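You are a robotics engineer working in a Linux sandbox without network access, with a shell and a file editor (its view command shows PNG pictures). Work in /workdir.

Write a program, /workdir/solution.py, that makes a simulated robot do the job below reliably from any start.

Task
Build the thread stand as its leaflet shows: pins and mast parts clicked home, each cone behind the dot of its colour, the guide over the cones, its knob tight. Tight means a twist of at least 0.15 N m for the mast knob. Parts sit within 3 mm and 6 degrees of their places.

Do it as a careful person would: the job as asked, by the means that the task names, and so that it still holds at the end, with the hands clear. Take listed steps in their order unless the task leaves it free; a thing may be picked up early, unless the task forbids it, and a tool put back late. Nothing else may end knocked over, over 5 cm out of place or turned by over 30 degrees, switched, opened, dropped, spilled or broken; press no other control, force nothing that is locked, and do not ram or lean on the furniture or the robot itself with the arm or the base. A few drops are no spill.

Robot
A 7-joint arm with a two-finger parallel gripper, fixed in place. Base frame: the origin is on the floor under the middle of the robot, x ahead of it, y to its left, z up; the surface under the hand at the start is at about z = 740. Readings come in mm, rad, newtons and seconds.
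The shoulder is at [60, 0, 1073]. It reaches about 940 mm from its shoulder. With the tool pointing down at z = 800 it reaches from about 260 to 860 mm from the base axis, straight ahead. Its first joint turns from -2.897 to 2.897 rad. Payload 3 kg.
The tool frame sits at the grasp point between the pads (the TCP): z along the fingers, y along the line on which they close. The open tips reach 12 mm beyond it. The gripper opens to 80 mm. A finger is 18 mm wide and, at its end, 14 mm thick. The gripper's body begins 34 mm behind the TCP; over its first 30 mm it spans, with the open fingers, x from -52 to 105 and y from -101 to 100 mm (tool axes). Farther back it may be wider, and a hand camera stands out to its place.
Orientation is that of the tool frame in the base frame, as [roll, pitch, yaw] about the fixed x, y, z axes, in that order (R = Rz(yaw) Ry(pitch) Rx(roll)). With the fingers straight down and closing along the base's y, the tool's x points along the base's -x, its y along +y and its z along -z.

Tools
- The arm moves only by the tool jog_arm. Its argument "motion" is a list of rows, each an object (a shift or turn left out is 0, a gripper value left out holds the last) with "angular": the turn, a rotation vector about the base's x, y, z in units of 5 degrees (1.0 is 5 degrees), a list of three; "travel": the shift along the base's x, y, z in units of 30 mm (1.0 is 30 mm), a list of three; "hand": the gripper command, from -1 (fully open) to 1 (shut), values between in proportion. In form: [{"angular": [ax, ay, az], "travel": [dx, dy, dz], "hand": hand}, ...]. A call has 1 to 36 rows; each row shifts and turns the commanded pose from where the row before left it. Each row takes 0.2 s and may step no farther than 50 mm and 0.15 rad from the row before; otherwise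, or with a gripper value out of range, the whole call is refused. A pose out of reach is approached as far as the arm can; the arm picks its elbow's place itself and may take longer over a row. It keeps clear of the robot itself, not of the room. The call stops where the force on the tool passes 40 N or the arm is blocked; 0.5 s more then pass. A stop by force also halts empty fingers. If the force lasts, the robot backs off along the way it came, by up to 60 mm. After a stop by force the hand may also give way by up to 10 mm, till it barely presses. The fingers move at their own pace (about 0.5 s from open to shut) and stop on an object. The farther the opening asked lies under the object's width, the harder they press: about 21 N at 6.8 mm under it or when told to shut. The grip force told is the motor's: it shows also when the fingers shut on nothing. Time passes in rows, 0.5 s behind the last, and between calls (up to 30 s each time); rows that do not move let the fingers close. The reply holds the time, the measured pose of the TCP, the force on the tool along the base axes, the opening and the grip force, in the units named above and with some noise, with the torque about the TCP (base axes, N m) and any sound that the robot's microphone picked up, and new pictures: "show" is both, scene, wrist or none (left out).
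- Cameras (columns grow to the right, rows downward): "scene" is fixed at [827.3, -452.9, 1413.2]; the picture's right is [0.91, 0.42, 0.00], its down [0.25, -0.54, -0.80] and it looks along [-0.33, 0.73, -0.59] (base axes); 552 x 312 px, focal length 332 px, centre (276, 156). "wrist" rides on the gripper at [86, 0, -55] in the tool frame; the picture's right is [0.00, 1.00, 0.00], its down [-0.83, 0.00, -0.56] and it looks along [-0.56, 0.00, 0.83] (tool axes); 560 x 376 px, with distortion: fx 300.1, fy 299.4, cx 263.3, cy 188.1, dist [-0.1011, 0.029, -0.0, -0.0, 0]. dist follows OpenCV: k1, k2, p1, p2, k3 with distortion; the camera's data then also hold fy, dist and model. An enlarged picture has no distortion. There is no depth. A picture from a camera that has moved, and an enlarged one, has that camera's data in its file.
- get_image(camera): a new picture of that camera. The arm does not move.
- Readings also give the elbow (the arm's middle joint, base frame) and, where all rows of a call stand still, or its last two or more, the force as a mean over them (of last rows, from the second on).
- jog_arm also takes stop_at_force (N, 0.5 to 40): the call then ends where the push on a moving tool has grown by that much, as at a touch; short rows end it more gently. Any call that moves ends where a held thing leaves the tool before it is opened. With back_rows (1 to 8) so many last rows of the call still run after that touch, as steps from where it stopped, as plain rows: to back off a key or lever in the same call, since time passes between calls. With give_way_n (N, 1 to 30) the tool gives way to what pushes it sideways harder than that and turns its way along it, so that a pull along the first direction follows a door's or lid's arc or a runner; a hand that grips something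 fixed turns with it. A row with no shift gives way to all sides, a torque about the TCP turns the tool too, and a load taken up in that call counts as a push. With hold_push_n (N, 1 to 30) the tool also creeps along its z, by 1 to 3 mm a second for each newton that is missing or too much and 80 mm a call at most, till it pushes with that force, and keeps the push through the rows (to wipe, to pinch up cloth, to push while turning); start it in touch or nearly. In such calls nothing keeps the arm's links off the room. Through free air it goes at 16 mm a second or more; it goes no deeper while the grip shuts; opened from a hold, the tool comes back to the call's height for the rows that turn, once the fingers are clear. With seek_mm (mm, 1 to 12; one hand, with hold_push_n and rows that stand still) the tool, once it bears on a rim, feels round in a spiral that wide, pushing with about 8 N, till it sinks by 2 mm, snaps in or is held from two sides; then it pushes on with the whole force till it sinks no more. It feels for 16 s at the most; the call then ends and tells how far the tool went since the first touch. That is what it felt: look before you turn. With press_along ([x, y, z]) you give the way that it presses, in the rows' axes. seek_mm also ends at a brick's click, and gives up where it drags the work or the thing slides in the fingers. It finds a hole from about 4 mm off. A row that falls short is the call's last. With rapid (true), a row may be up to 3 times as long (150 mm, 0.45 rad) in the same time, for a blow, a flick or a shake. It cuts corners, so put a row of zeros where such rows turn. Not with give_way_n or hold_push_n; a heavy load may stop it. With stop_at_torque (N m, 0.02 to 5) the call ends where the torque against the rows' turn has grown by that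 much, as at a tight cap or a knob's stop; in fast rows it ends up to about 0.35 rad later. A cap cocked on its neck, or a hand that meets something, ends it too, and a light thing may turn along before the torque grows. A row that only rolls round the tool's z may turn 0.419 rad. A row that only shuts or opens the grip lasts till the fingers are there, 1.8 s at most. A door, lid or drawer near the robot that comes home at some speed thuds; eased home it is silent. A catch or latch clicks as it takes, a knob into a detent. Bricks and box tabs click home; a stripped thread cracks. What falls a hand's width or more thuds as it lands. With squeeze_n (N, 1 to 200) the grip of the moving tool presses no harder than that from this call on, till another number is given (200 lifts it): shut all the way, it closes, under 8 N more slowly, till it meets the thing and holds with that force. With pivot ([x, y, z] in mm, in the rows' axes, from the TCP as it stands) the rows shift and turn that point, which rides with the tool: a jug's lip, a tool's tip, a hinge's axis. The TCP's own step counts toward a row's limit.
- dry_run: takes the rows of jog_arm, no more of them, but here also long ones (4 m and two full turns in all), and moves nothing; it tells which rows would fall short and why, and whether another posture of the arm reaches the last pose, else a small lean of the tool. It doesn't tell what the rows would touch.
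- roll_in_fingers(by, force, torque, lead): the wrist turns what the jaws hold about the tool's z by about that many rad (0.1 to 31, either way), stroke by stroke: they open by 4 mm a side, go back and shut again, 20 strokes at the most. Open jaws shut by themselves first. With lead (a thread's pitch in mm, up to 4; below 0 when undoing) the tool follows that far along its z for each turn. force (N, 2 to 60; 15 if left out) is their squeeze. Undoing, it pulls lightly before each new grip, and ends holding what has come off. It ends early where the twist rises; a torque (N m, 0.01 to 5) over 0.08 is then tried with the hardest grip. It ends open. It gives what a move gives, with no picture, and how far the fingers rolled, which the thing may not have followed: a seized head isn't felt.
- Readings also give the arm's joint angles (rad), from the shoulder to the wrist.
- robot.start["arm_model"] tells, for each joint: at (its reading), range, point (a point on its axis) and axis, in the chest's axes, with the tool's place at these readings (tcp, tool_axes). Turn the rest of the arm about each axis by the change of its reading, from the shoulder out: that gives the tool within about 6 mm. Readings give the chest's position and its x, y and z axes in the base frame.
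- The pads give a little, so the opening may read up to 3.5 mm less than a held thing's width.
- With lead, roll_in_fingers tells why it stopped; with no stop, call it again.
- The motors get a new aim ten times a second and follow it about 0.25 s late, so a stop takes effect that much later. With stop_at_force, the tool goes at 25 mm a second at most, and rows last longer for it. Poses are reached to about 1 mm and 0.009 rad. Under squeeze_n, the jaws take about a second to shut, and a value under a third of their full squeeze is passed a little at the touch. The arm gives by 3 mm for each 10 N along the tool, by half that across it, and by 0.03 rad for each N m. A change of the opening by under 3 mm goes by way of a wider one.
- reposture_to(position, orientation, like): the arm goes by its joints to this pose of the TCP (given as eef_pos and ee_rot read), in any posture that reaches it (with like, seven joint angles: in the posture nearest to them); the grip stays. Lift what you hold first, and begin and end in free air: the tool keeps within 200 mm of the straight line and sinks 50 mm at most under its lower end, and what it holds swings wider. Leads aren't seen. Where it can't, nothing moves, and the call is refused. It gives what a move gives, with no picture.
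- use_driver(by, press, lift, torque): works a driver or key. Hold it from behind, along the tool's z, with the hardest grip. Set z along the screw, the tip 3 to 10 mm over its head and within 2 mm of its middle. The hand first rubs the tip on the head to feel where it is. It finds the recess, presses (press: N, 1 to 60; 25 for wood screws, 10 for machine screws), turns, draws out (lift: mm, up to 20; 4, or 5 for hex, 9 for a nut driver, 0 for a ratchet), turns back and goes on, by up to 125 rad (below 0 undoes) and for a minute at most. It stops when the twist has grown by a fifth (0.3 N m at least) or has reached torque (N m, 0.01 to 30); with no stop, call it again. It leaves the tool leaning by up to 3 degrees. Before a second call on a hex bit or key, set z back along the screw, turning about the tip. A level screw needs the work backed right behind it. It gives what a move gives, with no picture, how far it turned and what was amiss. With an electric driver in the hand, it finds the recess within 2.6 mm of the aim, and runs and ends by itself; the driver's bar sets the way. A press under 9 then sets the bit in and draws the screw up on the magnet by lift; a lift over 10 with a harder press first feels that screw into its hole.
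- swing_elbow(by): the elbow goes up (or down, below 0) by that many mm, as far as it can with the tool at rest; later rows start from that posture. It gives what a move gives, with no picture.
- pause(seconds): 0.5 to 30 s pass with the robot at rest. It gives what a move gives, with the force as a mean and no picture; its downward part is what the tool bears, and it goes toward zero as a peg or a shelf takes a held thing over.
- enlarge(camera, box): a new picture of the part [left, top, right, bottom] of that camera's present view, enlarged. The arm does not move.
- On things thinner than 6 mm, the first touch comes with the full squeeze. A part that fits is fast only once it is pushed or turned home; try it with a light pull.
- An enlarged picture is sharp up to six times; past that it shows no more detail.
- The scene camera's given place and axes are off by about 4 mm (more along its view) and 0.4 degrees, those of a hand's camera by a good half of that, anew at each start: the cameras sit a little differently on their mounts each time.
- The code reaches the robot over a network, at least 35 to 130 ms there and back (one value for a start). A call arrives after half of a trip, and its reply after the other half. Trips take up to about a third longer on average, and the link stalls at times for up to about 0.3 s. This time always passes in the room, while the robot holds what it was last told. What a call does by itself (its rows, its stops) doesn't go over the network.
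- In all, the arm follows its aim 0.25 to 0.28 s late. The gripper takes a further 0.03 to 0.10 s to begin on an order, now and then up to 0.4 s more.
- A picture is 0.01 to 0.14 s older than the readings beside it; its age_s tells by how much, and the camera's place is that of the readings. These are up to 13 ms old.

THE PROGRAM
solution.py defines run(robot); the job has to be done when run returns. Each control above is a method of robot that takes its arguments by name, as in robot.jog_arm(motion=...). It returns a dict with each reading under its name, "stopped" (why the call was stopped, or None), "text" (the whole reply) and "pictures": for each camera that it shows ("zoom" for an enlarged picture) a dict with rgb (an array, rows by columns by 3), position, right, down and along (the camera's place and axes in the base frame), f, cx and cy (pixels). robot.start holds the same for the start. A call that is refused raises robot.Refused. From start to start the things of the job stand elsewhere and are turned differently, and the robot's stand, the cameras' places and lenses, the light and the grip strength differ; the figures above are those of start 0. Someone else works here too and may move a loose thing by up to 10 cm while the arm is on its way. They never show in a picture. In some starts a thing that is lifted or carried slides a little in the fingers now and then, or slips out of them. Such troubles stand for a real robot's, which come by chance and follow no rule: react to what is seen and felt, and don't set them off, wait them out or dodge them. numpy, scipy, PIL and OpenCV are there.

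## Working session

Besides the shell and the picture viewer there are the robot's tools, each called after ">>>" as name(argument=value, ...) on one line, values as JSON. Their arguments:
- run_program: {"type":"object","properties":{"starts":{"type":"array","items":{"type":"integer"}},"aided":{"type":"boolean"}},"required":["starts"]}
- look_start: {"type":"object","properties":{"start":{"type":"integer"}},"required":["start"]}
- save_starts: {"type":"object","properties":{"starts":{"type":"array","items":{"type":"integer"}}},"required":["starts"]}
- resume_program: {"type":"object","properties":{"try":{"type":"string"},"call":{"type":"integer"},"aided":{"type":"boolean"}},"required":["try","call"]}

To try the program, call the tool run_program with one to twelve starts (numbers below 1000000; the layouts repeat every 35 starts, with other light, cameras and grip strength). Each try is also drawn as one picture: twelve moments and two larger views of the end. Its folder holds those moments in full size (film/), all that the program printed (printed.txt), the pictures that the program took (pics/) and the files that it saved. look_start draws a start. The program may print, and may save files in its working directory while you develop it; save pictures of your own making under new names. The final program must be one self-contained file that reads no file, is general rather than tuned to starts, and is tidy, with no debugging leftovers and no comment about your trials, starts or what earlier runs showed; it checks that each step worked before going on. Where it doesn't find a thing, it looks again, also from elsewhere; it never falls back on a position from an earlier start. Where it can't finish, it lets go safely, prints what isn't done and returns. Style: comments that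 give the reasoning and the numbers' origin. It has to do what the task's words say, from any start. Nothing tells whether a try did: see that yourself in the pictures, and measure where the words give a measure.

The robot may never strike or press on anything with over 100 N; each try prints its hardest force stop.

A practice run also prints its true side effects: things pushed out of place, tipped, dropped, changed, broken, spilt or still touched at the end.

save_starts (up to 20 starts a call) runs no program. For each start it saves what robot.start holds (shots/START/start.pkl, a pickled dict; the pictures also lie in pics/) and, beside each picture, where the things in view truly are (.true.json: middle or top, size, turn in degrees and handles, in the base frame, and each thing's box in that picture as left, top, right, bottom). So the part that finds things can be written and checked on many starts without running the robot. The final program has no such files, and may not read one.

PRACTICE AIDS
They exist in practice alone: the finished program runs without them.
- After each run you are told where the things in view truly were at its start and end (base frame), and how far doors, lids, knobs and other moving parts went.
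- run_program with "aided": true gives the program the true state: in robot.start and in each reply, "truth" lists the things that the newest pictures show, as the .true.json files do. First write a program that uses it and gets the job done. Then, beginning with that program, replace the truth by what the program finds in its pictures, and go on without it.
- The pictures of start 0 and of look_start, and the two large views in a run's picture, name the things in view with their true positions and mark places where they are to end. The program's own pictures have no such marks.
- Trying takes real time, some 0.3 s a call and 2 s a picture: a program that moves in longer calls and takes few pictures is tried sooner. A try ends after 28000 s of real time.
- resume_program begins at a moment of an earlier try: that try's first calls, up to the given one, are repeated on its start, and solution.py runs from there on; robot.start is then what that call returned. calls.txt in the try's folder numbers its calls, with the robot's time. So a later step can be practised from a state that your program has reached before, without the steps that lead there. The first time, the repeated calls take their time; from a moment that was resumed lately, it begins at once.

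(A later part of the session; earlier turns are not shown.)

```bash
cd /workdir && ls && wc -l src/* dev/*.py && cat src/a_geom.py src/b_parts.py
```

```text
dev
pics
runs
shots
solution.py
src
start0
   175 src/a_geom.py
    71 src/b_parts.py
   255 src/c_view.py
   229 src/d_arm.py
   113 src/e_plate.py
    85 src/f_world.py
   193 src/g_find.py
   145 src/h_plan.py
   228 src/j_bench.py
   530 src/k_job.py
     5 dev/build.py
    30 dev/cam0.py
    41 dev/collect.py
    58 dev/dims.py
    56 dev/dv.py
    75 dev/explib.py
   131 dev/hooks.py
    13 dev/mont.py
    12 dev/resume.py
     6 dev/sub.py
  2451 total
import copy
import functools
import itertools
import math

import cv2
import numpy as np
from scipy.optimize import least_squares
from scipy.spatial.transform import Rotation

# Lengths are in mm, forces in N. A pose is a 4 x 4 matrix; a part's own frame
# has its origin in the middle of its foot and z up its axis.

X, Y, Z = np.eye(3)


def unit(v):
    return v / np.linalg.norm(v, axis=-1, keepdims=True)


def turn(axis, degrees):
    return Rotation.from_rotvec(unit(axis) * np.radians(degrees)).as_matrix()


def pose(place=(0, 0, 0), axes=np.eye(3)):
    T = np.eye(4)
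    T[:3, :3], T[:3, 3] = axes, place
    return T


def carry(T, points):
    return np.asarray(points, float) @ T[:3, :3].T + T[:3, 3]


def shifted(T, by):
    return pose(T[:3, 3] + by, T[:3, :3])


def swing(a, b):
    """The smallest rotation that takes direction a to direction b."""
    normal = np.cross(a, b)
    size = np.linalg.norm(normal)
    if size < 1e-9:
        return np.eye(3) if a @ b > 0 else turn(np.cross(a, X + 0.3 * Y + 0.1 * Z), 180)
    return Rotation.from_rotvec(normal / size * np.arctan2(size, a @ b)).as_matrix()


def rotation(A, B):
    """The turn from pose A to pose B, as a vector in degrees."""
    return Rotation.from_matrix(B[:3, :3] @ A[:3, :3].T).as_rotvec(degrees=True)


def angle(a, b):
    return np.degrees(np.arccos(np.clip(unit(a) @ unit(b), -1, 1)))


def bearing(v):
    return np.degrees(np.arctan2(v[1], v[0]))


def wrap(degrees, period=360):
    return (degrees + period / 2) % period - period / 2


def lattice(*ranges):
    return np.stack(np.meshgrid(*ranges, indexing="ij"), -1).reshape(-1, len(ranges))


def beyond(gaps):
    """Signed distance from a solid, given how far points lie outside it in square directions."""
    return np.sqrt(sum(np.maximum(gap, 0) ** 2 for gap in gaps)) + np.minimum(functools.reduce(np.maximum, gaps), 0)


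def box_distance(points, low, high):
    """Signed distance from a box, below 0 inside."""
    return beyond([np.maximum(a - points[..., k], points[..., k] - b) for k, (a, b) in enumerate(zip(low, high))])


def box_skin(low, high, step):
    """Points spread over a box's faces."""
    points = lattice(*[np.linspace(a, b, int((b - a) / step) + 2) for a, b in zip(low, high)])
    return points[box_distance(points, low, high) > -1e-6]


class Shape:
    """A part as a solid of revolution and boxes, with the edges a camera sees on it.

    profile: (z, radius) pairs up the axis; boxes: (low, high) corners, their edges used if `edged`;
    rings: (x, y, z, radius) of round edges; squares: (x, y, z, side) of square ones.
    """

    paint = None

    def __init__(self, profile=(), boxes=(), rings=(), squares=(), step=2.0, edged=True):
        self.profile = np.array(profile, float).reshape(-1, 2)
        self.boxes = np.array(boxes, float).reshape(-1, 2, 3)
        self.step = step
        lines = [np.zeros((0, 6))]
        for x, y, z, radius in rings:
            a = np.linspace(0, 2 * np.pi, max(16, int(6.3 * radius / step)), endpoint=False)
            c, s = np.cos(a), np.sin(a)
            lines.append(np.c_[x + radius * c, y + radius * s, z + 0 * a, -s, c, 0 * a])
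        for x, y, z, side in squares:
            for k in range(4):
                R = turn(Z, 90 * k)
                lines.append(self._line([x, y, z] + R @ [side / 2, -side / 2, 0], R @ Y * side))
        for low, high in self.boxes if edged else ():
            for k, way in enumerate(np.diag(high - low)):
                for corner in lattice(*[(low[i],) if i == k else (low[i], high[i]) for i in range(3)]):
                    lines.append(self._line(corner, way))
        self.creases = np.vstack(lines)
        corners = [b for b in self.boxes.reshape(-1, 3)]
        corners += [[s * r, s * r, z] for z, r in self.profile for s in (-1, 1)]
        self.low, self.high = np.min(corners, 0), np.max(corners, 0)
        self.middle = (self.low + self.high) / 2
        self.size = np.linalg.norm(self.high - self.low)
        self.height = self.high[2]

    def _line(self, start, way):
        count = max(2, int(np.linalg.norm(way) / self.step))
        along = (np.arange(count)[:, None] + 0.5) / count
        return np.c_[start + along * way, np.tile(unit(way), (count, 1))]

    def distance(self, points):
        """About the signed distance of points, given in the part's frame, from its skin."""
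        best = np.full(points.shape[:-1], np.inf)
        if len(self.profile):
            z, radius = self.profile.T
            best = beyond([np.hypot(points[..., 0], points[..., 1]) - np.interp(points[..., 2], z, radius),
                           np.maximum(z[0] - points[..., 2], points[..., 2] - z[-1])])
        for low, high in self.boxes:
            best = np.minimum(best, box_distance(points, low, high))
        return best

    def edges(self, eye):
        """Points and directions of the creases and outlines that show from the eye."""
        lines = [self.creases]
        for (z0, r0), (z1, r1) in zip(self.profile, self.profile[1:]):
            # A ray grazes a cone where the skin's normal is square to it.
            slope = (r1 - r0) / (z1 - z0)
            cosine = (r0 + slope * (eye[2] - z0)) / max(np.hypot(eye[0], eye[1]), 1e-6)
            if abs(cosine) < 1 and z1 - z0 > 2:
                for side in (-1, 1):
                    out = turn(Z, bearing(eye) + side * np.degrees(np.arccos(cosine))) @ X
                    lines.append(self._line(out * r0 + Z * z0, out * (r1 - r0) + Z * (z1 - z0)))
        lines = np.vstack(lines)
        depths = np.geomspace(1, self.size, 28)[:, None, None]
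        seen = (self.distance(lines[:, :3] + depths * unit(eye - lines[:, :3])) > -0.25).all(0)
        return lines[seen, :3], lines[seen, 3:]

    def skin(self, step=6.0):
        """Points spread over the part's surface."""
        points = [self.creases[::max(1, int(step / self.step)), :3]]
        if len(self.profile):
            for z in np.linspace(0, self.height, int(self.height / step) + 2):
                radius = np.interp(z, *self.profile.T)
                a = np.linspace(0, 2 * np.pi, max(4, int(6.3 * radius / step)), endpoint=False)
                points.append(np.c_[radius * np.cos(a), radius * np.sin(a), z + 0 * a])
        return np.vstack(points)


def post(side, z0, z1):
    return (-side / 2, -side / 2, z0), (side / 2, side / 2, z1)


def finger_boxes(opening):
    """Both fingers in the tool frame: an 18 mm wide tip 14 mm thick, then a thicker root."""
    boxes = []
    for side in (-1, 1):
        for half, inner, outer, z0, z1 in ((9, 0, 14, -9, 12), (10, 4, 21, -21, -9), (11, 6, 28, -36, -21)):
            ys = sorted([side * (opening / 2 + inner), side * (opening / 2 + outer)])
            boxes.append(((-half, ys[0], z0), (half, ys[1], z1)))
    return boxes


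# The kit, as measured with the hand camera. Heights count from the bench, which the task puts at 740.
BENCH = 740.0
BOARD_TOP = BENCH + 9
PLATE_TOP = BOARD_TOP + 23.2
PIN_PLACES = (-99, -33, 33, 99)  # along the plate; its frame lies in its top, in the middle of the pin row
DOT_ROW, MAST_ROW = -38, 54      # in front of and behind the pin row

BOARD = Shape(boxes=[((-400, -150, -9), (400, 150, 0))], step=10)
LEAFLET = Shape(boxes=[((-212, 0, 0), (212, 3, 299))], step=8)
LEAFLET_LEAN = 30
# Dots and holes place the plate better than its rim, which blurs into its side.
PLATE = Shape(boxes=[((-140, -50, -23.2), (140, 74, 0))], edged=False, squares=[(0, MAST_ROW, 0, 10.9)], step=1.5,
              rings=[(x, y, z, r) for x in PIN_PLACES for y, z, r in ((0, 0, 4.85), (DOT_ROW, 0.6, 7.25))])


class Rack(Shape):
    """A wooden block with slots along it that parts stand in."""

    paint = "wood"

    def __init__(self, length, slots):
        super().__init__(boxes=[((-length / 2, -16, 0), (length / 2, 16, 20.5))], step=3)
        self.slots = slots
        self.core = lattice(np.linspace(4 - length / 2, length / 2 - 4, 12), (-11, 11), [20])


PIN_RACK, MAST_RACK = Rack(190, (-75, -25, 25, 75)), Rack(150, (-35, 35))


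class Part(Shape):
    """A kind of part.

    paint: its colour class (steel has none: it mirrors the bench); sides: in how many turns it fits,
    0 for any; grip: where the fingers take it, as deep as the palm and the ground allow; width: their
    opening there; lies: its tilts when toppled.
    """

    def __init__(self, name, count, paint, sides, grip, width, lies, **geometry):
        super().__init__(**geometry)
        self.name, self.count, self.paint, self.sides = name, count, paint, sides
        self.grip, self.width, self.lies = np.array(grip, float), width, lies
        inside = lattice(*[np.linspace(a, b, int((b - a) / 2) + 2) for a, b in zip(self.low, self.high)])
        inside = inside[self.distance(inside) < -3]
        self.core = inside[np.linspace(0, len(inside) - 1, 40).astype(int)]
        self.hull = np.vstack([self.creases[::len(self.creases) // 50 + 1, :3], (0, 0, 0)])


PIN = Part("pin", 4, None, 0, (0, 0, 103), 8.7, [90],
           profile=[(0, 3.8), (0.8, 4.5), (117.5, 4.5), (123, 2.3)], rings=[(0, 0, 0.8, 4.5), (0, 0, 123, 2.3)])
HOLDER = Part("cone holder", 4, "dark", 0, (0, 0, 22), 29.8, [112, 180],
              profile=[(0, 24.9), (3.7, 24.9), (3.71, 16.4), (34, 12.7)],
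              rings=[(0, 0, 0, 24.9), (0, 0, 3.7, 24.9), (0, 0, 3.71, 16.4), (0, 0, 34, 12.7), (0, 0, 34, 4.9)])
CONE = Part("cone", 4, "thread", 0, (0, 0, 48), 37.3, [96, 180], step=2.5,
            profile=[(0, 23), (6, 22.4), (65, 16.2), (69, 11), (75, 11)],
            rings=[(0, 0, 0, 23), (0, 0, 6, 22.4), (0, 0, 69, 11), (0, 0, 75, 11), (0, 0, 75, 8.3)])
CAP = Part("cap", 4, "white", 0, (0, 0, 13.5), 30.0, [90],
           profile=[(0, 15.8), (12, 15.8)], rings=[(0, 0, z, r) for z in (0, 12) for r in (15.8, 5.2)])
MAST = Part("black mast", 1, "dark", 4, (0, 0, 108), 16.8, [90], step=3,
            boxes=[post(10, 0, 18), post(16.7, 18, 134)], squares=[(0, 0, 134, 10.9)])
EXTENSION = Part("mast extension", 1, None, 4, (0, 0, 87), 9.4, [90], profile=[(106, 2.5), (113, 2.5), (114, 1.8)],
                 boxes=[post(10, 0, 94), post(8, 94, 105)], rings=[(0, 0, 114, 1.8)])
# The guide's frame lies under its square hole; the bar is MAST_ROW in front of it, over the pins.
GUIDE = Part("guide", 1, "white", 1, (0, -9, 13.5), 21.4, [], step=3,
             boxes=[((-112, -62, 0), (112, -46, 14)), ((-11, -46, 0), (11, 11, 14))],
             rings=[(x, -MAST_ROW, z, 2.5) for x in PIN_PLACES for z in (0, 14)],
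             squares=[(0, 0, z, 8.6) for z in (0, 14)])
KNOB = Part("knob", 1, "dark", 0, (0, 0, 17.5), 23.0, [90, 180], step=1.5,
            profile=[(0, 6), (1.7, 6), (1.71, 11.7), (15.7, 11.7)], rings=[(0, 0, 1.71, 11.7), (0, 0, 15.7, 11.6)])
PARTS = GUIDE, CONE, MAST, HOLDER, CAP, KNOB, PIN, EXTENSION   # those easiest to tell come first
```

```bash
cd /workdir && cat src/c_view.py src/d_arm.py
```

```text
# Brightness and two hue channels; hue counts double, since shadows leave it alone.
CONTRAST = np.float32([[1 / 3, 1.4, -0.8], [1 / 3, 0, 1.6], [1 / 3, -1.4, -0.8]])


class Camera:
    """A picture's camera. mount: the correction of its place and its turn, in its own axes."""

    def __init__(self, picture, mount):
        self.picture = picture
        self.size = np.array(picture["rgb"].shape[1::-1])
        # The given centre counts from a pixel's corner, OpenCV from its middle.
        self.centre = np.array([picture["cx"], picture["cy"]]) - 0.5
        self.focal = np.array([picture["f"], picture.get("fy", picture["f"])])
        self.k1, self.k2 = picture.get("dist", (0, 0))[:2]
        u, _, v = np.linalg.svd(np.array([picture["right"], picture["down"], picture["along"]], float).T)
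        self.given_axes = u @ v
        self.remount(mount)

    def remount(self, mount):
        self.eye = np.array(self.picture["position"]) + self.given_axes @ mount[:3]
        self.axes = self.given_axes @ Rotation.from_rotvec(mount[3:6]).as_matrix()

    def project(self, points):
        q = (np.asarray(points, float) - self.eye) @ self.axes
        xy = q[..., :2] / np.maximum(q[..., 2:], 1)
        rr = np.minimum(xy[..., :1] ** 2 + xy[..., 1:] ** 2, 2)
        return xy * (1 + self.k1 * rr + self.k2 * rr * rr) * self.focal + self.centre

    def ray(self, pixels):
        xy = bent = (np.asarray(pixels, float) - self.centre) / self.focal
        for _ in range(8):
            rr = (xy * xy).sum(-1, keepdims=True)
            xy = bent / (1 + self.k1 * rr + self.k2 * rr * rr)
        return np.concatenate([xy, np.ones_like(xy[..., :1])], -1) @ self.axes.T

    def on_level(self, pixels, z):
        way = self.ray(pixels)
        return self.eye + way * (z - self.eye[2]) / np.minimum(way[..., 2:], -1e-3)

    def scale(self, point):
        """Pixels for each mm at this point."""
        return self.focal[0] / max((point - self.eye) @ self.axes[:, 2], 1)


class View(Camera):
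    """A picture taken with the tool at a known pose, so that the fingers can be left out of it."""

    def __init__(self, picture, mount, tool=None, opening=80.0):
        super().__init__(picture, mount)
        self.rgb = np.asarray(picture["rgb"])
        # Edges count by their ratio, the same in light and shade; the offset keeps grain down.
        self.lifted = self.rgb + np.float32(4 + 0.2 * self.rgb.mean())
        self.clear = np.ones(self.rgb.shape[:2], np.uint8)
        if tool is not None:
            for low, high in finger_boxes(opening):
                corners = carry(tool, lattice(*zip(np.subtract(low, 0.8), np.add(high, 0.8))))
                cv2.fillConvexPoly(self.clear, cv2.convexHull(self.project(corners).astype(np.int32)), 0)
        self.white = None    # the plate's colour in this camera
        self.leeway = 0.0    # by how much the colour classes are widened
        self.screen = []     # things that may hide what is looked for
        self._fields = {}

    def within(self, frame):
        """The same picture, with its camera given in another frame and nothing in the way."""
        view = copy.copy(self)
        view.eye, view.axes = (self.eye - frame[:3, 3]) @ frame[:3, :3], frame[:3, :3].T @ self.axes
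        view.screen = []
        return view

    def unexplained(self, things):
        """The same picture with the edges of these things blanked out, so that they can't pass for a new one."""
        view = copy.copy(self)
        marks = np.zeros_like(self.clear)
        for thing in things:
            pixels = self.outline(Shape(thing.shape.profile, thing.shape.boxes), thing.T)[1].round().astype(int)
            marks[tuple(pixels[((pixels >= 0) & (pixels < self.size)).all(1)].T[::-1])] = 1
        view.clear, view._fields = self.clear & ~cv2.dilate(marks, np.ones((4, 4), np.uint8)), {}
        return view

    def plan_view(self, corner, count, pitch):
        """The picture laid onto the level plane through corner: colours and where they are valid."""
        grid = lattice(np.arange(count[0]), np.arange(count[1]), [0]).reshape(*count, 3) * pitch + corner
        pixels = self.project(grid)
        return self.sample(self.rgb, pixels).astype(np.float32), self.shows(pixels)

    @staticmethod
    def sample(image, pixels):
        flat = np.asarray(pixels, np.float32).reshape(-1, 2)
        count = len(flat)
        # remap takes maps of under 32767 a side only.
        grid = np.concatenate([flat, np.zeros((-count % 1024 + 1024 * (count == 0), 2), np.float32)])
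        values = cv2.remap(image, grid.reshape(-1, 1024, 2), None, cv2.INTER_LINEAR)
        return values.reshape((-1,) + image.shape[2:])[:count].reshape(np.shape(pixels)[:-1] + image.shape[2:])

    def shows(self, pixels):
        return self.sample(self.clear, pixels) > 0

    def smooth(self, blur):
        if ("smooth", blur) not in self._fields:
            self._fields["smooth", blur] = cv2.GaussianBlur(self.lifted, (0, 0), blur)
        return self._fields["smooth", blur]

    def tone(self, colours):
        """Against the plate's white, as logarithms: brightness, red over blue, green over both."""
        r, g, b = np.moveaxis(np.log((colours + 3.0) / (self.white + 3.0)), -1, 0)
        return (r + g + b) / 3, r - b, 2 * g - r - b

    def paint(self, name):
        """How well each pixel fits a colour class, 0 to 1.

        The limits lie between the parts and what is around them: wood and board are redder
        than white by 0.17 to 0.45, the mat is greener by 0.5, and thread is off by 0.8 or more.
        """
        if name not in self._fields:
            light, red, green = self.tone(cv2.GaussianBlur(self.rgb.astype(np.float32), (0, 0), 0.8))
            if name == "thread":
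                margins = [(np.hypot(red, green) - 0.68) / 2]
            elif name == "brown":
                margins = [0.3 * red - green - 0.055, red - 0.12]
            elif name == "wood":
                margins = [0.055 - 0.3 * red + green, red - 0.12, (light + 0.7) / 2]
            elif name == "white":
                margins = [(light + 0.6) / 2, np.interp(light, (-0.5, -0.1), (0.15, 0.1)) - red, red + 0.3,
                           0.2 - np.abs(green)]
            else:
                margins = [(-0.45 - light) / 2, np.interp(light, (-1.6, -1.1), (0.32, 0.14)) - red, red + 0.45,
                           0.22 - np.abs(green)]
            fit = 0.5 + (np.min(margins, 0) + self.leeway) / 0.08
            self._fields[name] = (np.clip(fit, 0, 1) * self.clear).astype(np.float32)
        return self._fields[name]

    def edge_field(self, blur):
        """Edge strength (0 to 1) times the edge's doubled direction, smeared by blur pixels."""
        blur = float(np.clip(round(blur * 2) / 2, 0.7, 12))
        if ("edges", blur) not in self._fields:
            fine = max(0.7, blur / 2)
            image = np.log(self.smooth(fine)) @ CONTRAST
            gx, gy = (cv2.Sobel(image, cv2.CV_32F, *way, scale=fine * 2.5 / 8) for way in ((1, 0), (0, 1)))
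            field = np.dstack([(gx * gx - gy * gy).sum(2), 2 * (gx * gy).sum(2)])
            field /= np.linalg.norm(field, axis=2, keepdims=True) + 0.1 ** 2
            self._fields["edges", blur] = cv2.GaussianBlur(field * self.clear[..., None], (0, 0), blur * 0.8)
        return self._fields["edges", blur]

    def outline(self, shape, T):
        """The shape's visible edge points, their pixels and the edges' normals in the picture."""
        points, ways = shape.edges(carry(np.linalg.inv(T), self.eye))
        pixels = self.project(carry(T, points))
        along = self.project(carry(T, points + 0.2 * ways)) - pixels
        keep = np.linalg.norm(along, axis=1) > 0.03 * self.scale(carry(T, shape.middle))
        return points[keep], pixels[keep], unit(along[keep])[:, ::-1] * (1, -1)

    def match(self, shape, T, reach):
        """For each edge point, the nearest strong edge in the picture within reach mm across it."""
        points, pixels, normals = self.outline(shape, T)
        keep = self.shows(pixels) & ~hidden(carry(T, points), self.eye, self.screen)
        points, pixels, normals = points[keep], pixels[keep], normals[keep]
        scale = self.scale(carry(T, shape.middle))
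        blur = 0.7 if scale < 4 else 1.2
        span = max(reach * scale, 2.0)
        offsets = np.arange(-np.ceil(span * 2) - 2, np.ceil(span * 2) + 3) / 2
        line = pixels[:, None] + offsets[:, None] * normals[:, None]
        beside = normals[:, None, ::-1] * (1, -1) * max(1.0, 0.4 * scale)
        values = sum(self.sample(self.smooth(blur), line + k * beside) for k in (-1, 0, 1))
        # One divisor for each line: a logarithm would shift a blurred edge to its dark side.
        values = values / (values.mean(1, keepdims=True) + 1) @ CONTRAST
        rise = np.linalg.norm(values[:, 2:] - values[:, :-2], axis=2) * 2.5 * blur * self.shows(line[:, 1:-1])
        left, mid, right = rise[:, :-2], rise[:, 1:-1], rise[:, 2:]
        worth = np.where((mid >= left) & (mid > right), np.sqrt(mid) * np.exp(-(offsets[2:-2] / span) ** 2), 0)
        at = np.arange(len(points)), worth.argmax(1)
        between = (left - right)[at] / np.minimum(2 * (left - 2 * mid + right)[at], -1e-6)
        found = pixels + (offsets[2:-2][at[1]] + np.clip(between, -0.5, 0.5) / 2)[:, None] * normals
        strength = np.where(worth[at] > 0, mid[at] ** 2 / (mid[at] ** 2 + 0.05 ** 2), 0)
        return points, found, normals, strength


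def nudged(T, change, about):
    """The pose shifted by change[:3] and turned by change[3:] about the part's point `about`."""
    R = Rotation.from_rotvec(change[3:]).as_matrix()
    pivot = carry(T, about)
    return pose(pivot + change[:3] + R @ (T[:3, 3] - pivot), R @ T[:3, :3])


def refine(shape, T, views, slack, reach=(3, 2, 1.2, 0.7, 0.5), expected=None, about=None):
    """Fit a pose to the edges in the views; give it and the share of its edges that were found.

    slack: how far the pose may plausibly be from the expected one, in mm along and degrees about
    the base axes. It decides only what the pictures leave open, such as the range of a thin pin.
    """
    about = shape.middle if about is None else about
    expected = T if expected is None else expected
    slack = np.r_[slack[:3], np.radians(slack[3:])]
    quality = 0.0
    for span in reach:
        matches = [(view, *view.match(shape, T, span)) for view in views]
        matches = [m for m in matches if len(m[1]) > 5]
        if not matches:
            return T, 0.0
        scales = np.concatenate([np.full(len(m[1]), m[0].scale(carry(T, shape.middle))) for m in matches])
        strength = np.concatenate([m[4] for m in matches])

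        def misfit(U):
            return np.concatenate([((view.project(carry(U, points)) - found) * normals).sum(1)
                                   for view, points, found, normals, _ in matches]) / scales

        tolerance = np.maximum(0.4 * span, 0.5 / scales)
        for _ in range(3):
            error = misfit(T)
            slope = np.stack([(misfit(nudged(T, 1e-3 * e, about)) - error) / 1e-3 for e in np.eye(6)], 1)
            # All the edges together count as one measurement good to 0.03 mm.
            weight = strength / (1 + (error / tolerance) ** 2) ** 2 / len(error) / 0.03 ** 2
            off = np.r_[carry(T, about) - carry(expected, about),
                        Rotation.from_matrix(T[:3, :3] @ expected[:3, :3].T).as_rotvec()]
            normal = slope.T @ (weight[:, None] * slope) + np.diag(slack ** -2.0)
            T = nudged(T, -np.linalg.solve(normal, slope.T @ (weight * error) + off / slack ** 2), about)
        # A handful of points fits anything.
        quality = np.sum(strength / (1 + (misfit(T) / np.maximum(0.35, 0.6 / scales)) ** 4)) / (len(strength) + 6)
    return T, quality


def search(shape, poses, shifts, views, blur=1.5, keep=4, floors=(), peaks=1):
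    """The best few of all poses times all shifts, as (score, pose): by their edges, and their colour if any.

    With floors, each of these is first set down on what lies under it. peaks: how many places a pose may win.
    """
    ranked = []
    for T in poses:
        if floors:
            hull = carry(T, shape.hull) + shifts[:, None]
            shifts = shifts + Z * (ground(hull, floors) - hull[..., 2]).max(1, keepdims=True)
        fill = 1.0
        if shape.paint:
            cores = [view.project(carry(T, shape.core) + shifts[:, None]) for view in views]
            fill = (sum(view.sample(view.paint(shape.paint), core).mean(1) for view, core in zip(views, cores))
                    / np.maximum(sum(view.shows(core).mean(1) for view, core in zip(views, cores)), 0.3))
            if fill.max() < 0.4:
                continue
        edges, seen = np.zeros((2, len(shifts)))
        for view in views:
            points, _, normals = view.outline(shape, T)
            if len(points):
                every = len(points) // 70 + 1
                pixels = view.project(carry(T, points[::every]) + shifts[:, None])
                nx, ny = normals[::every].T
                field = view.sample(view.edge_field(blur * view.scale(carry(T, shape.middle))), pixels)
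                edges += np.einsum("spk,pk->s", field, np.c_[nx * nx - ny * ny, 2 * nx * ny]) / len(nx)
                seen += view.shows(pixels).mean(1)
        # What two views agree on counts for more than what one shows.
        score = fill * edges / (seen + 0.4)
        for _ in range(peaks):
            best = shifts[score.argmax()]
            ranked.append((score.max(), shifted(T, best)))
            score[np.linalg.norm(shifts - best, axis=1) < 2.5] = -1
    return sorted(ranked, key=lambda item: -item[0])[:keep]


class Trouble(Exception):
    """A step went wrong in a way that looking again may mend."""


SHOULDER = np.array([60.0, 0.0, 1073.0])
FINGERS_DOWN = np.diag([-1.0, 1.0, -1.0])
FOREARM, FOREARM_RADIUS = lattice((0, -50, -100, -150), (-50, 0, 50)), 55


def tool_axes(heading, lean=0.0):
    """Fingers down and the camera looking along the heading; a lean above 0 tips the fingers that way."""
    return turn(Z, heading) @ turn(Y, -lean) @ FINGERS_DOWN


def wrist_roll(T):
    """How far the hand is turned from facing away from the shoulder; the last joint allows -119 to 209."""
    level = swing(T[:3, 2], -Z) @ T[:3, :3]
    return wrap(bearing(-level[:, 0]) - bearing(T[:3, 3] - SHOULDER) - 45) + 45


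def wrist_point(T):
    """Where forearm and wrist meet: by the arm model 207 behind the TCP and 88 off the tool's axis."""
    behind = T[:3, 3] - 207 * T[:3, 2]
    outward = unit((behind - SHOULDER) * (1, 1, 0))
    return behind - 88 * unit(outward - (outward @ T[:3, 2]) * T[:3, 2])


def forearm_axes(wrist, lower=0.0):
    """Along the forearm, turned that many degrees down; to its left; and its underside.

    The forearm is 393 long and the upper arm 327; the elbow is taken to stand straight up.
    """
    x, y, z = wrist - SHOULDER
    level, span = math.hypot(x, y), math.hypot(x, y, z)
    dip = math.acos(min(1.0, (span ** 2 + 393 ** 2 - 327 ** 2) / (2 * 393 * span))) - math.atan2(z, level)
    c, s, x, y = math.cos(dip + math.radians(lower)), math.sin(dip + math.radians(lower)), x / level, y / level
    return np.array([[c * x, c * y, -s], [-y, x, 0], [-s * x, -s * y, -c]])


def forearm(T):
    wrist = wrist_point(T)
    return wrist + FOREARM @ forearm_axes(wrist)[:2]


def reachable(T, spare=15.0):
    """Whether the arm can put the tool there; spare: mm to keep in hand, and a like share of the joints' range."""
    wrist = wrist_point(T)
    # The arm is straight with its wrist 719 from the shoulder, and folded at 230.
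    if not 235 + spare < math.dist(wrist, SHOULDER) < 719 - spare:
        return False
    # The hand has to hang under the fifth joint's axis, which dips 12 degrees more than the forearm.
    # In line with it, the wrist rolls over and ends up against its stops.
    axes = forearm_axes(wrist, 12)
    _, left, under = axes @ T[:3, 2]
    if under < 0.03 + 0.008 * spare + 0.25 * abs(left):
        return False
    rolls = wrist_roll(T), math.degrees(math.atan2(-axes[0] @ T[:3, 1], -axes[0] @ T[:3, 0]))
    return all(abs(wrap(roll - 45)) < 162 - spare / 2 for roll in rolls)


def between(A, B, step):
    """Poses from A to B, a row apart. The hand rolls the way that its last joint allows."""
    headings = [wrist_roll(T) + bearing(T[:3, 3] - SHOULDER) for T in (A, B)]
    leans = [Rotation.from_matrix(swing(-Z, T[:3, 2])).as_rotvec() for T in (A, B)]
    turning = np.hypot(np.radians(headings[1] - headings[0]), np.linalg.norm(leans[1] - leans[0]))
    count = int(max(np.linalg.norm(B[:3, 3] - A[:3, 3]) / step, turning / min(0.125, step / 100))) + 1
    return [pose(A[:3, 3] + s * (B[:3, 3] - A[:3, 3]),
                 Rotation.from_rotvec(leans[0] + s * (leans[1] - leans[0])).as_matrix()
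                 @ tool_axes(headings[0] + s * (headings[1] - headings[0])))
            for s in np.arange(1, count + 1) / count]


class Arm:
    """The robot's controls, in poses."""

    def __init__(self, robot):
        self.robot = robot
        self.mount, self.white, self.leeway = np.zeros(6), None, 0.0
        self.snapped = False    # whether a snap was heard since this was last cleared
        self.note(robot.start)
        self.first = self.T, robot.start["pictures"]["wrist"]
        self.at_rest = True

    def note(self, reply):
        self.reply = reply
        self.T = pose(reply["eef_pos"], Rotation.from_euler("xyz", reply["ee_rot"]).as_matrix())
        self.opening = reply["grip_width"]
        self.snapped |= "snap" in reply.get("text", "")
        return reply

    @property
    def place(self):
        return self.T[:3, 3]

    @property
    def empty(self):
        """Shut fingers with nothing between them."""
        return self.opening < 3

    def jog(self, rows, **options):
        self.at_rest = False
        return self.note(self.robot.jog_arm(motion=rows, **options))

    def rest(self):
        """The arm creeps by up to 1 mm more after a move; pictures and fine moves wait for that."""
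        if not self.at_rest:
            self.note(self.robot.pause(seconds=0.5))
            self.at_rest = True

    def follow(self, poses, opening=None, step=45.0, **options):
        """Go through the poses; give why the arm stopped early, if it did."""
        way = [self.T]
        for goal in poses:
            # The arm follows 0.25 s late: still rows keep it from cutting the corner.
            way += way[-1:] * 2 * (len(way) > 1) + between(way[-1], goal, step)
        rows = [{"travel": list((B[:3, 3] - A[:3, 3]) / 30), "angular": list(rotation(A, B) / 5)}
                for A, B in zip(way, way[1:])]
        if opening is not None:
            rows[0]["hand"] = 1 - opening / 40
        for first in range(0, len(rows), 36):
            if self.jog(rows[first:first + 36], **options)["stopped"]:
                return self.reply["stopped"]
            goal = way[min(first + 36, len(rows))]
            if "out of reach" in self.reply["text"] and (math.dist(goal[:3, 3], self.place) > 6
                                                         or np.linalg.norm(rotation(self.T, goal)) > 4):
                return "the arm falls short"
        return None

    def move(self, *poses, **options):
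        stopped = self.follow(poses, **options)
        if stopped:
            raise Trouble(stopped)

    def settle(self, T, within=0.6, point=np.zeros(3)):
        """Correct until a point riding with the tool is level with its place; each move errs by about 1 mm."""
        for _ in range(5):
            self.rest()
            off = carry(T, point) - carry(self.T, point)
            askew = np.linalg.norm(rotation(self.T, T)) > 0.7
            if np.linalg.norm(off[:2]) < within and abs(off[2]) < within + 0.7 and not askew:
                return
            if askew:
                self.move(T, step=20)
            else:
                self.move(shifted(self.T, off), step=20)

    def tidy_posture(self):
        """Move by move the elbow drifts sideways and the shoulder winds up, till a joint is at its stop."""
        outward, left, _ = forearm_axes(wrist_point(self.T))
        if abs((self.reply["elbow"] - SHOULDER) @ left) > 60:
            self.at_rest = False
            self.note(self.robot.swing_elbow(by=150))
        first, second = np.degrees(self.reply["joint angles"][:2])
        # With the upper arm upright, the first and third joints turn against each other and the hand stays put.
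        if abs(wrap(first - bearing(outward))) > 35 and abs(second) < 12:
            self.reposture(self.T)

    def unwind(self):
        """Should the wrist or the shoulder have rolled over after all, set them right, high above the bench."""
        first, _, _, _, fifth, sixth, _ = np.degrees(self.reply["joint angles"])
        heading = bearing(self.place - SHOULDER)
        if abs(wrap(first - heading)) > 100 or abs(fifth) > 100 or sixth < -10:
            self.follow([shifted(self.T, Z * max(0, BENCH + 440 - self.place[2]))])
            if self.place[2] > BENCH + 340:
                self.reposture(pose(SHOULDER + turn(Z, heading) @ (520, 0, 100), tool_axes(heading)))

    def reposture(self, T):
        """Go there by the joints, to the posture with the elbow up and the wrist unrolled."""
        usual = np.radians([bearing(wrist_point(T) - SHOULDER), 0, 0, 115, 0, 70, -wrist_roll(T)])
        self.at_rest = False
        self.note(self.robot.reposture_to(position=list(T[:3, 3]), like=list(usual),
                                          orientation=list(Rotation.from_matrix(T[:3, :3]).as_euler("xyz"))))

    def grip(self, opening):
        self.jog([{"hand": 1 - min(opening, 80) / 40}])

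    def press(self, force, rows=10, **options):
        """Creep straight down until the tool pushes with that force."""
        self.jog([{}] * rows, hold_push_n=force, press_along=[0, 0, -1], **options)

    def roll(self, by, **options):
        """Turn the knob between the fingers; its stud is 5 thick, an M5 with a pitch of 0.8."""
        return self.note(self.robot.roll_in_fingers(by=by, force=20, lead=0.8 * np.sign(by), **options))

    def tighten(self):
        """Turn till the twist is well over the 0.15 N m asked for; give the angle that took, 0 if it never is."""
        rolled = 0.0
        for _ in range(5):
            rolled += abs(self.roll(31, torque=0.25)["fingers rolled"])
            if self.reply["stopped"]:
                return max(rolled, 0.01) * ("torque asked for" in self.reply["stopped"])
        return 0.0

    def camera(self, T=None):
        """The hand camera as it is with the tool at T."""
        camera = Camera(self.first[1], self.mount)
        motion = (self.T if T is None else T) @ np.linalg.inv(self.first[0])
        camera.eye, camera.axes = carry(motion, camera.eye), motion[:3, :3] @ camera.axes
        return camera

    def look(self, points=None, screen=()):
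        """A hand camera picture, enlarged (sharp up to six times) to just hold the points."""
        self.rest()
        if points is None:
            picture = self.robot.get_image(camera="wrist")["pictures"]["wrist"]
        else:
            camera = self.camera()
            pixels = np.clip(camera.project(points), 0, camera.size)
            low, high = pixels.min(0), pixels.max(0)
            half = camera.size / 2 * np.clip(((high - low) / camera.size).max(), 1 / 6, 1)
            middle = np.clip((low + high) / 2, half, camera.size - half)
            box = np.r_[middle - half, middle + half]
            picture = self.robot.enlarge(camera="wrist", box=[float(v) for v in box])["pictures"]["zoom"]
        view = View(picture, self.mount, self.T, self.opening)
        view.white, view.leeway, view.screen = self.white, self.leeway, list(screen)
        return view

    def facing(self, target, heading, dip, distance):
        """The tool pose at which the camera looks at the target along a heading, dip degrees down."""
        T = pose(axes=tool_axes(heading, 55.8 - dip))   # the camera dips 55.8 with the fingers straight down
        camera = self.camera(T)
        return shifted(T, target - distance * camera.axes[:, 2] - camera.eye)


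def around(shape, T, margin):
    """The corners of a part's box, with a margin."""
    return carry(T, lattice(*zip(shape.low - margin, shape.high + margin)))
```

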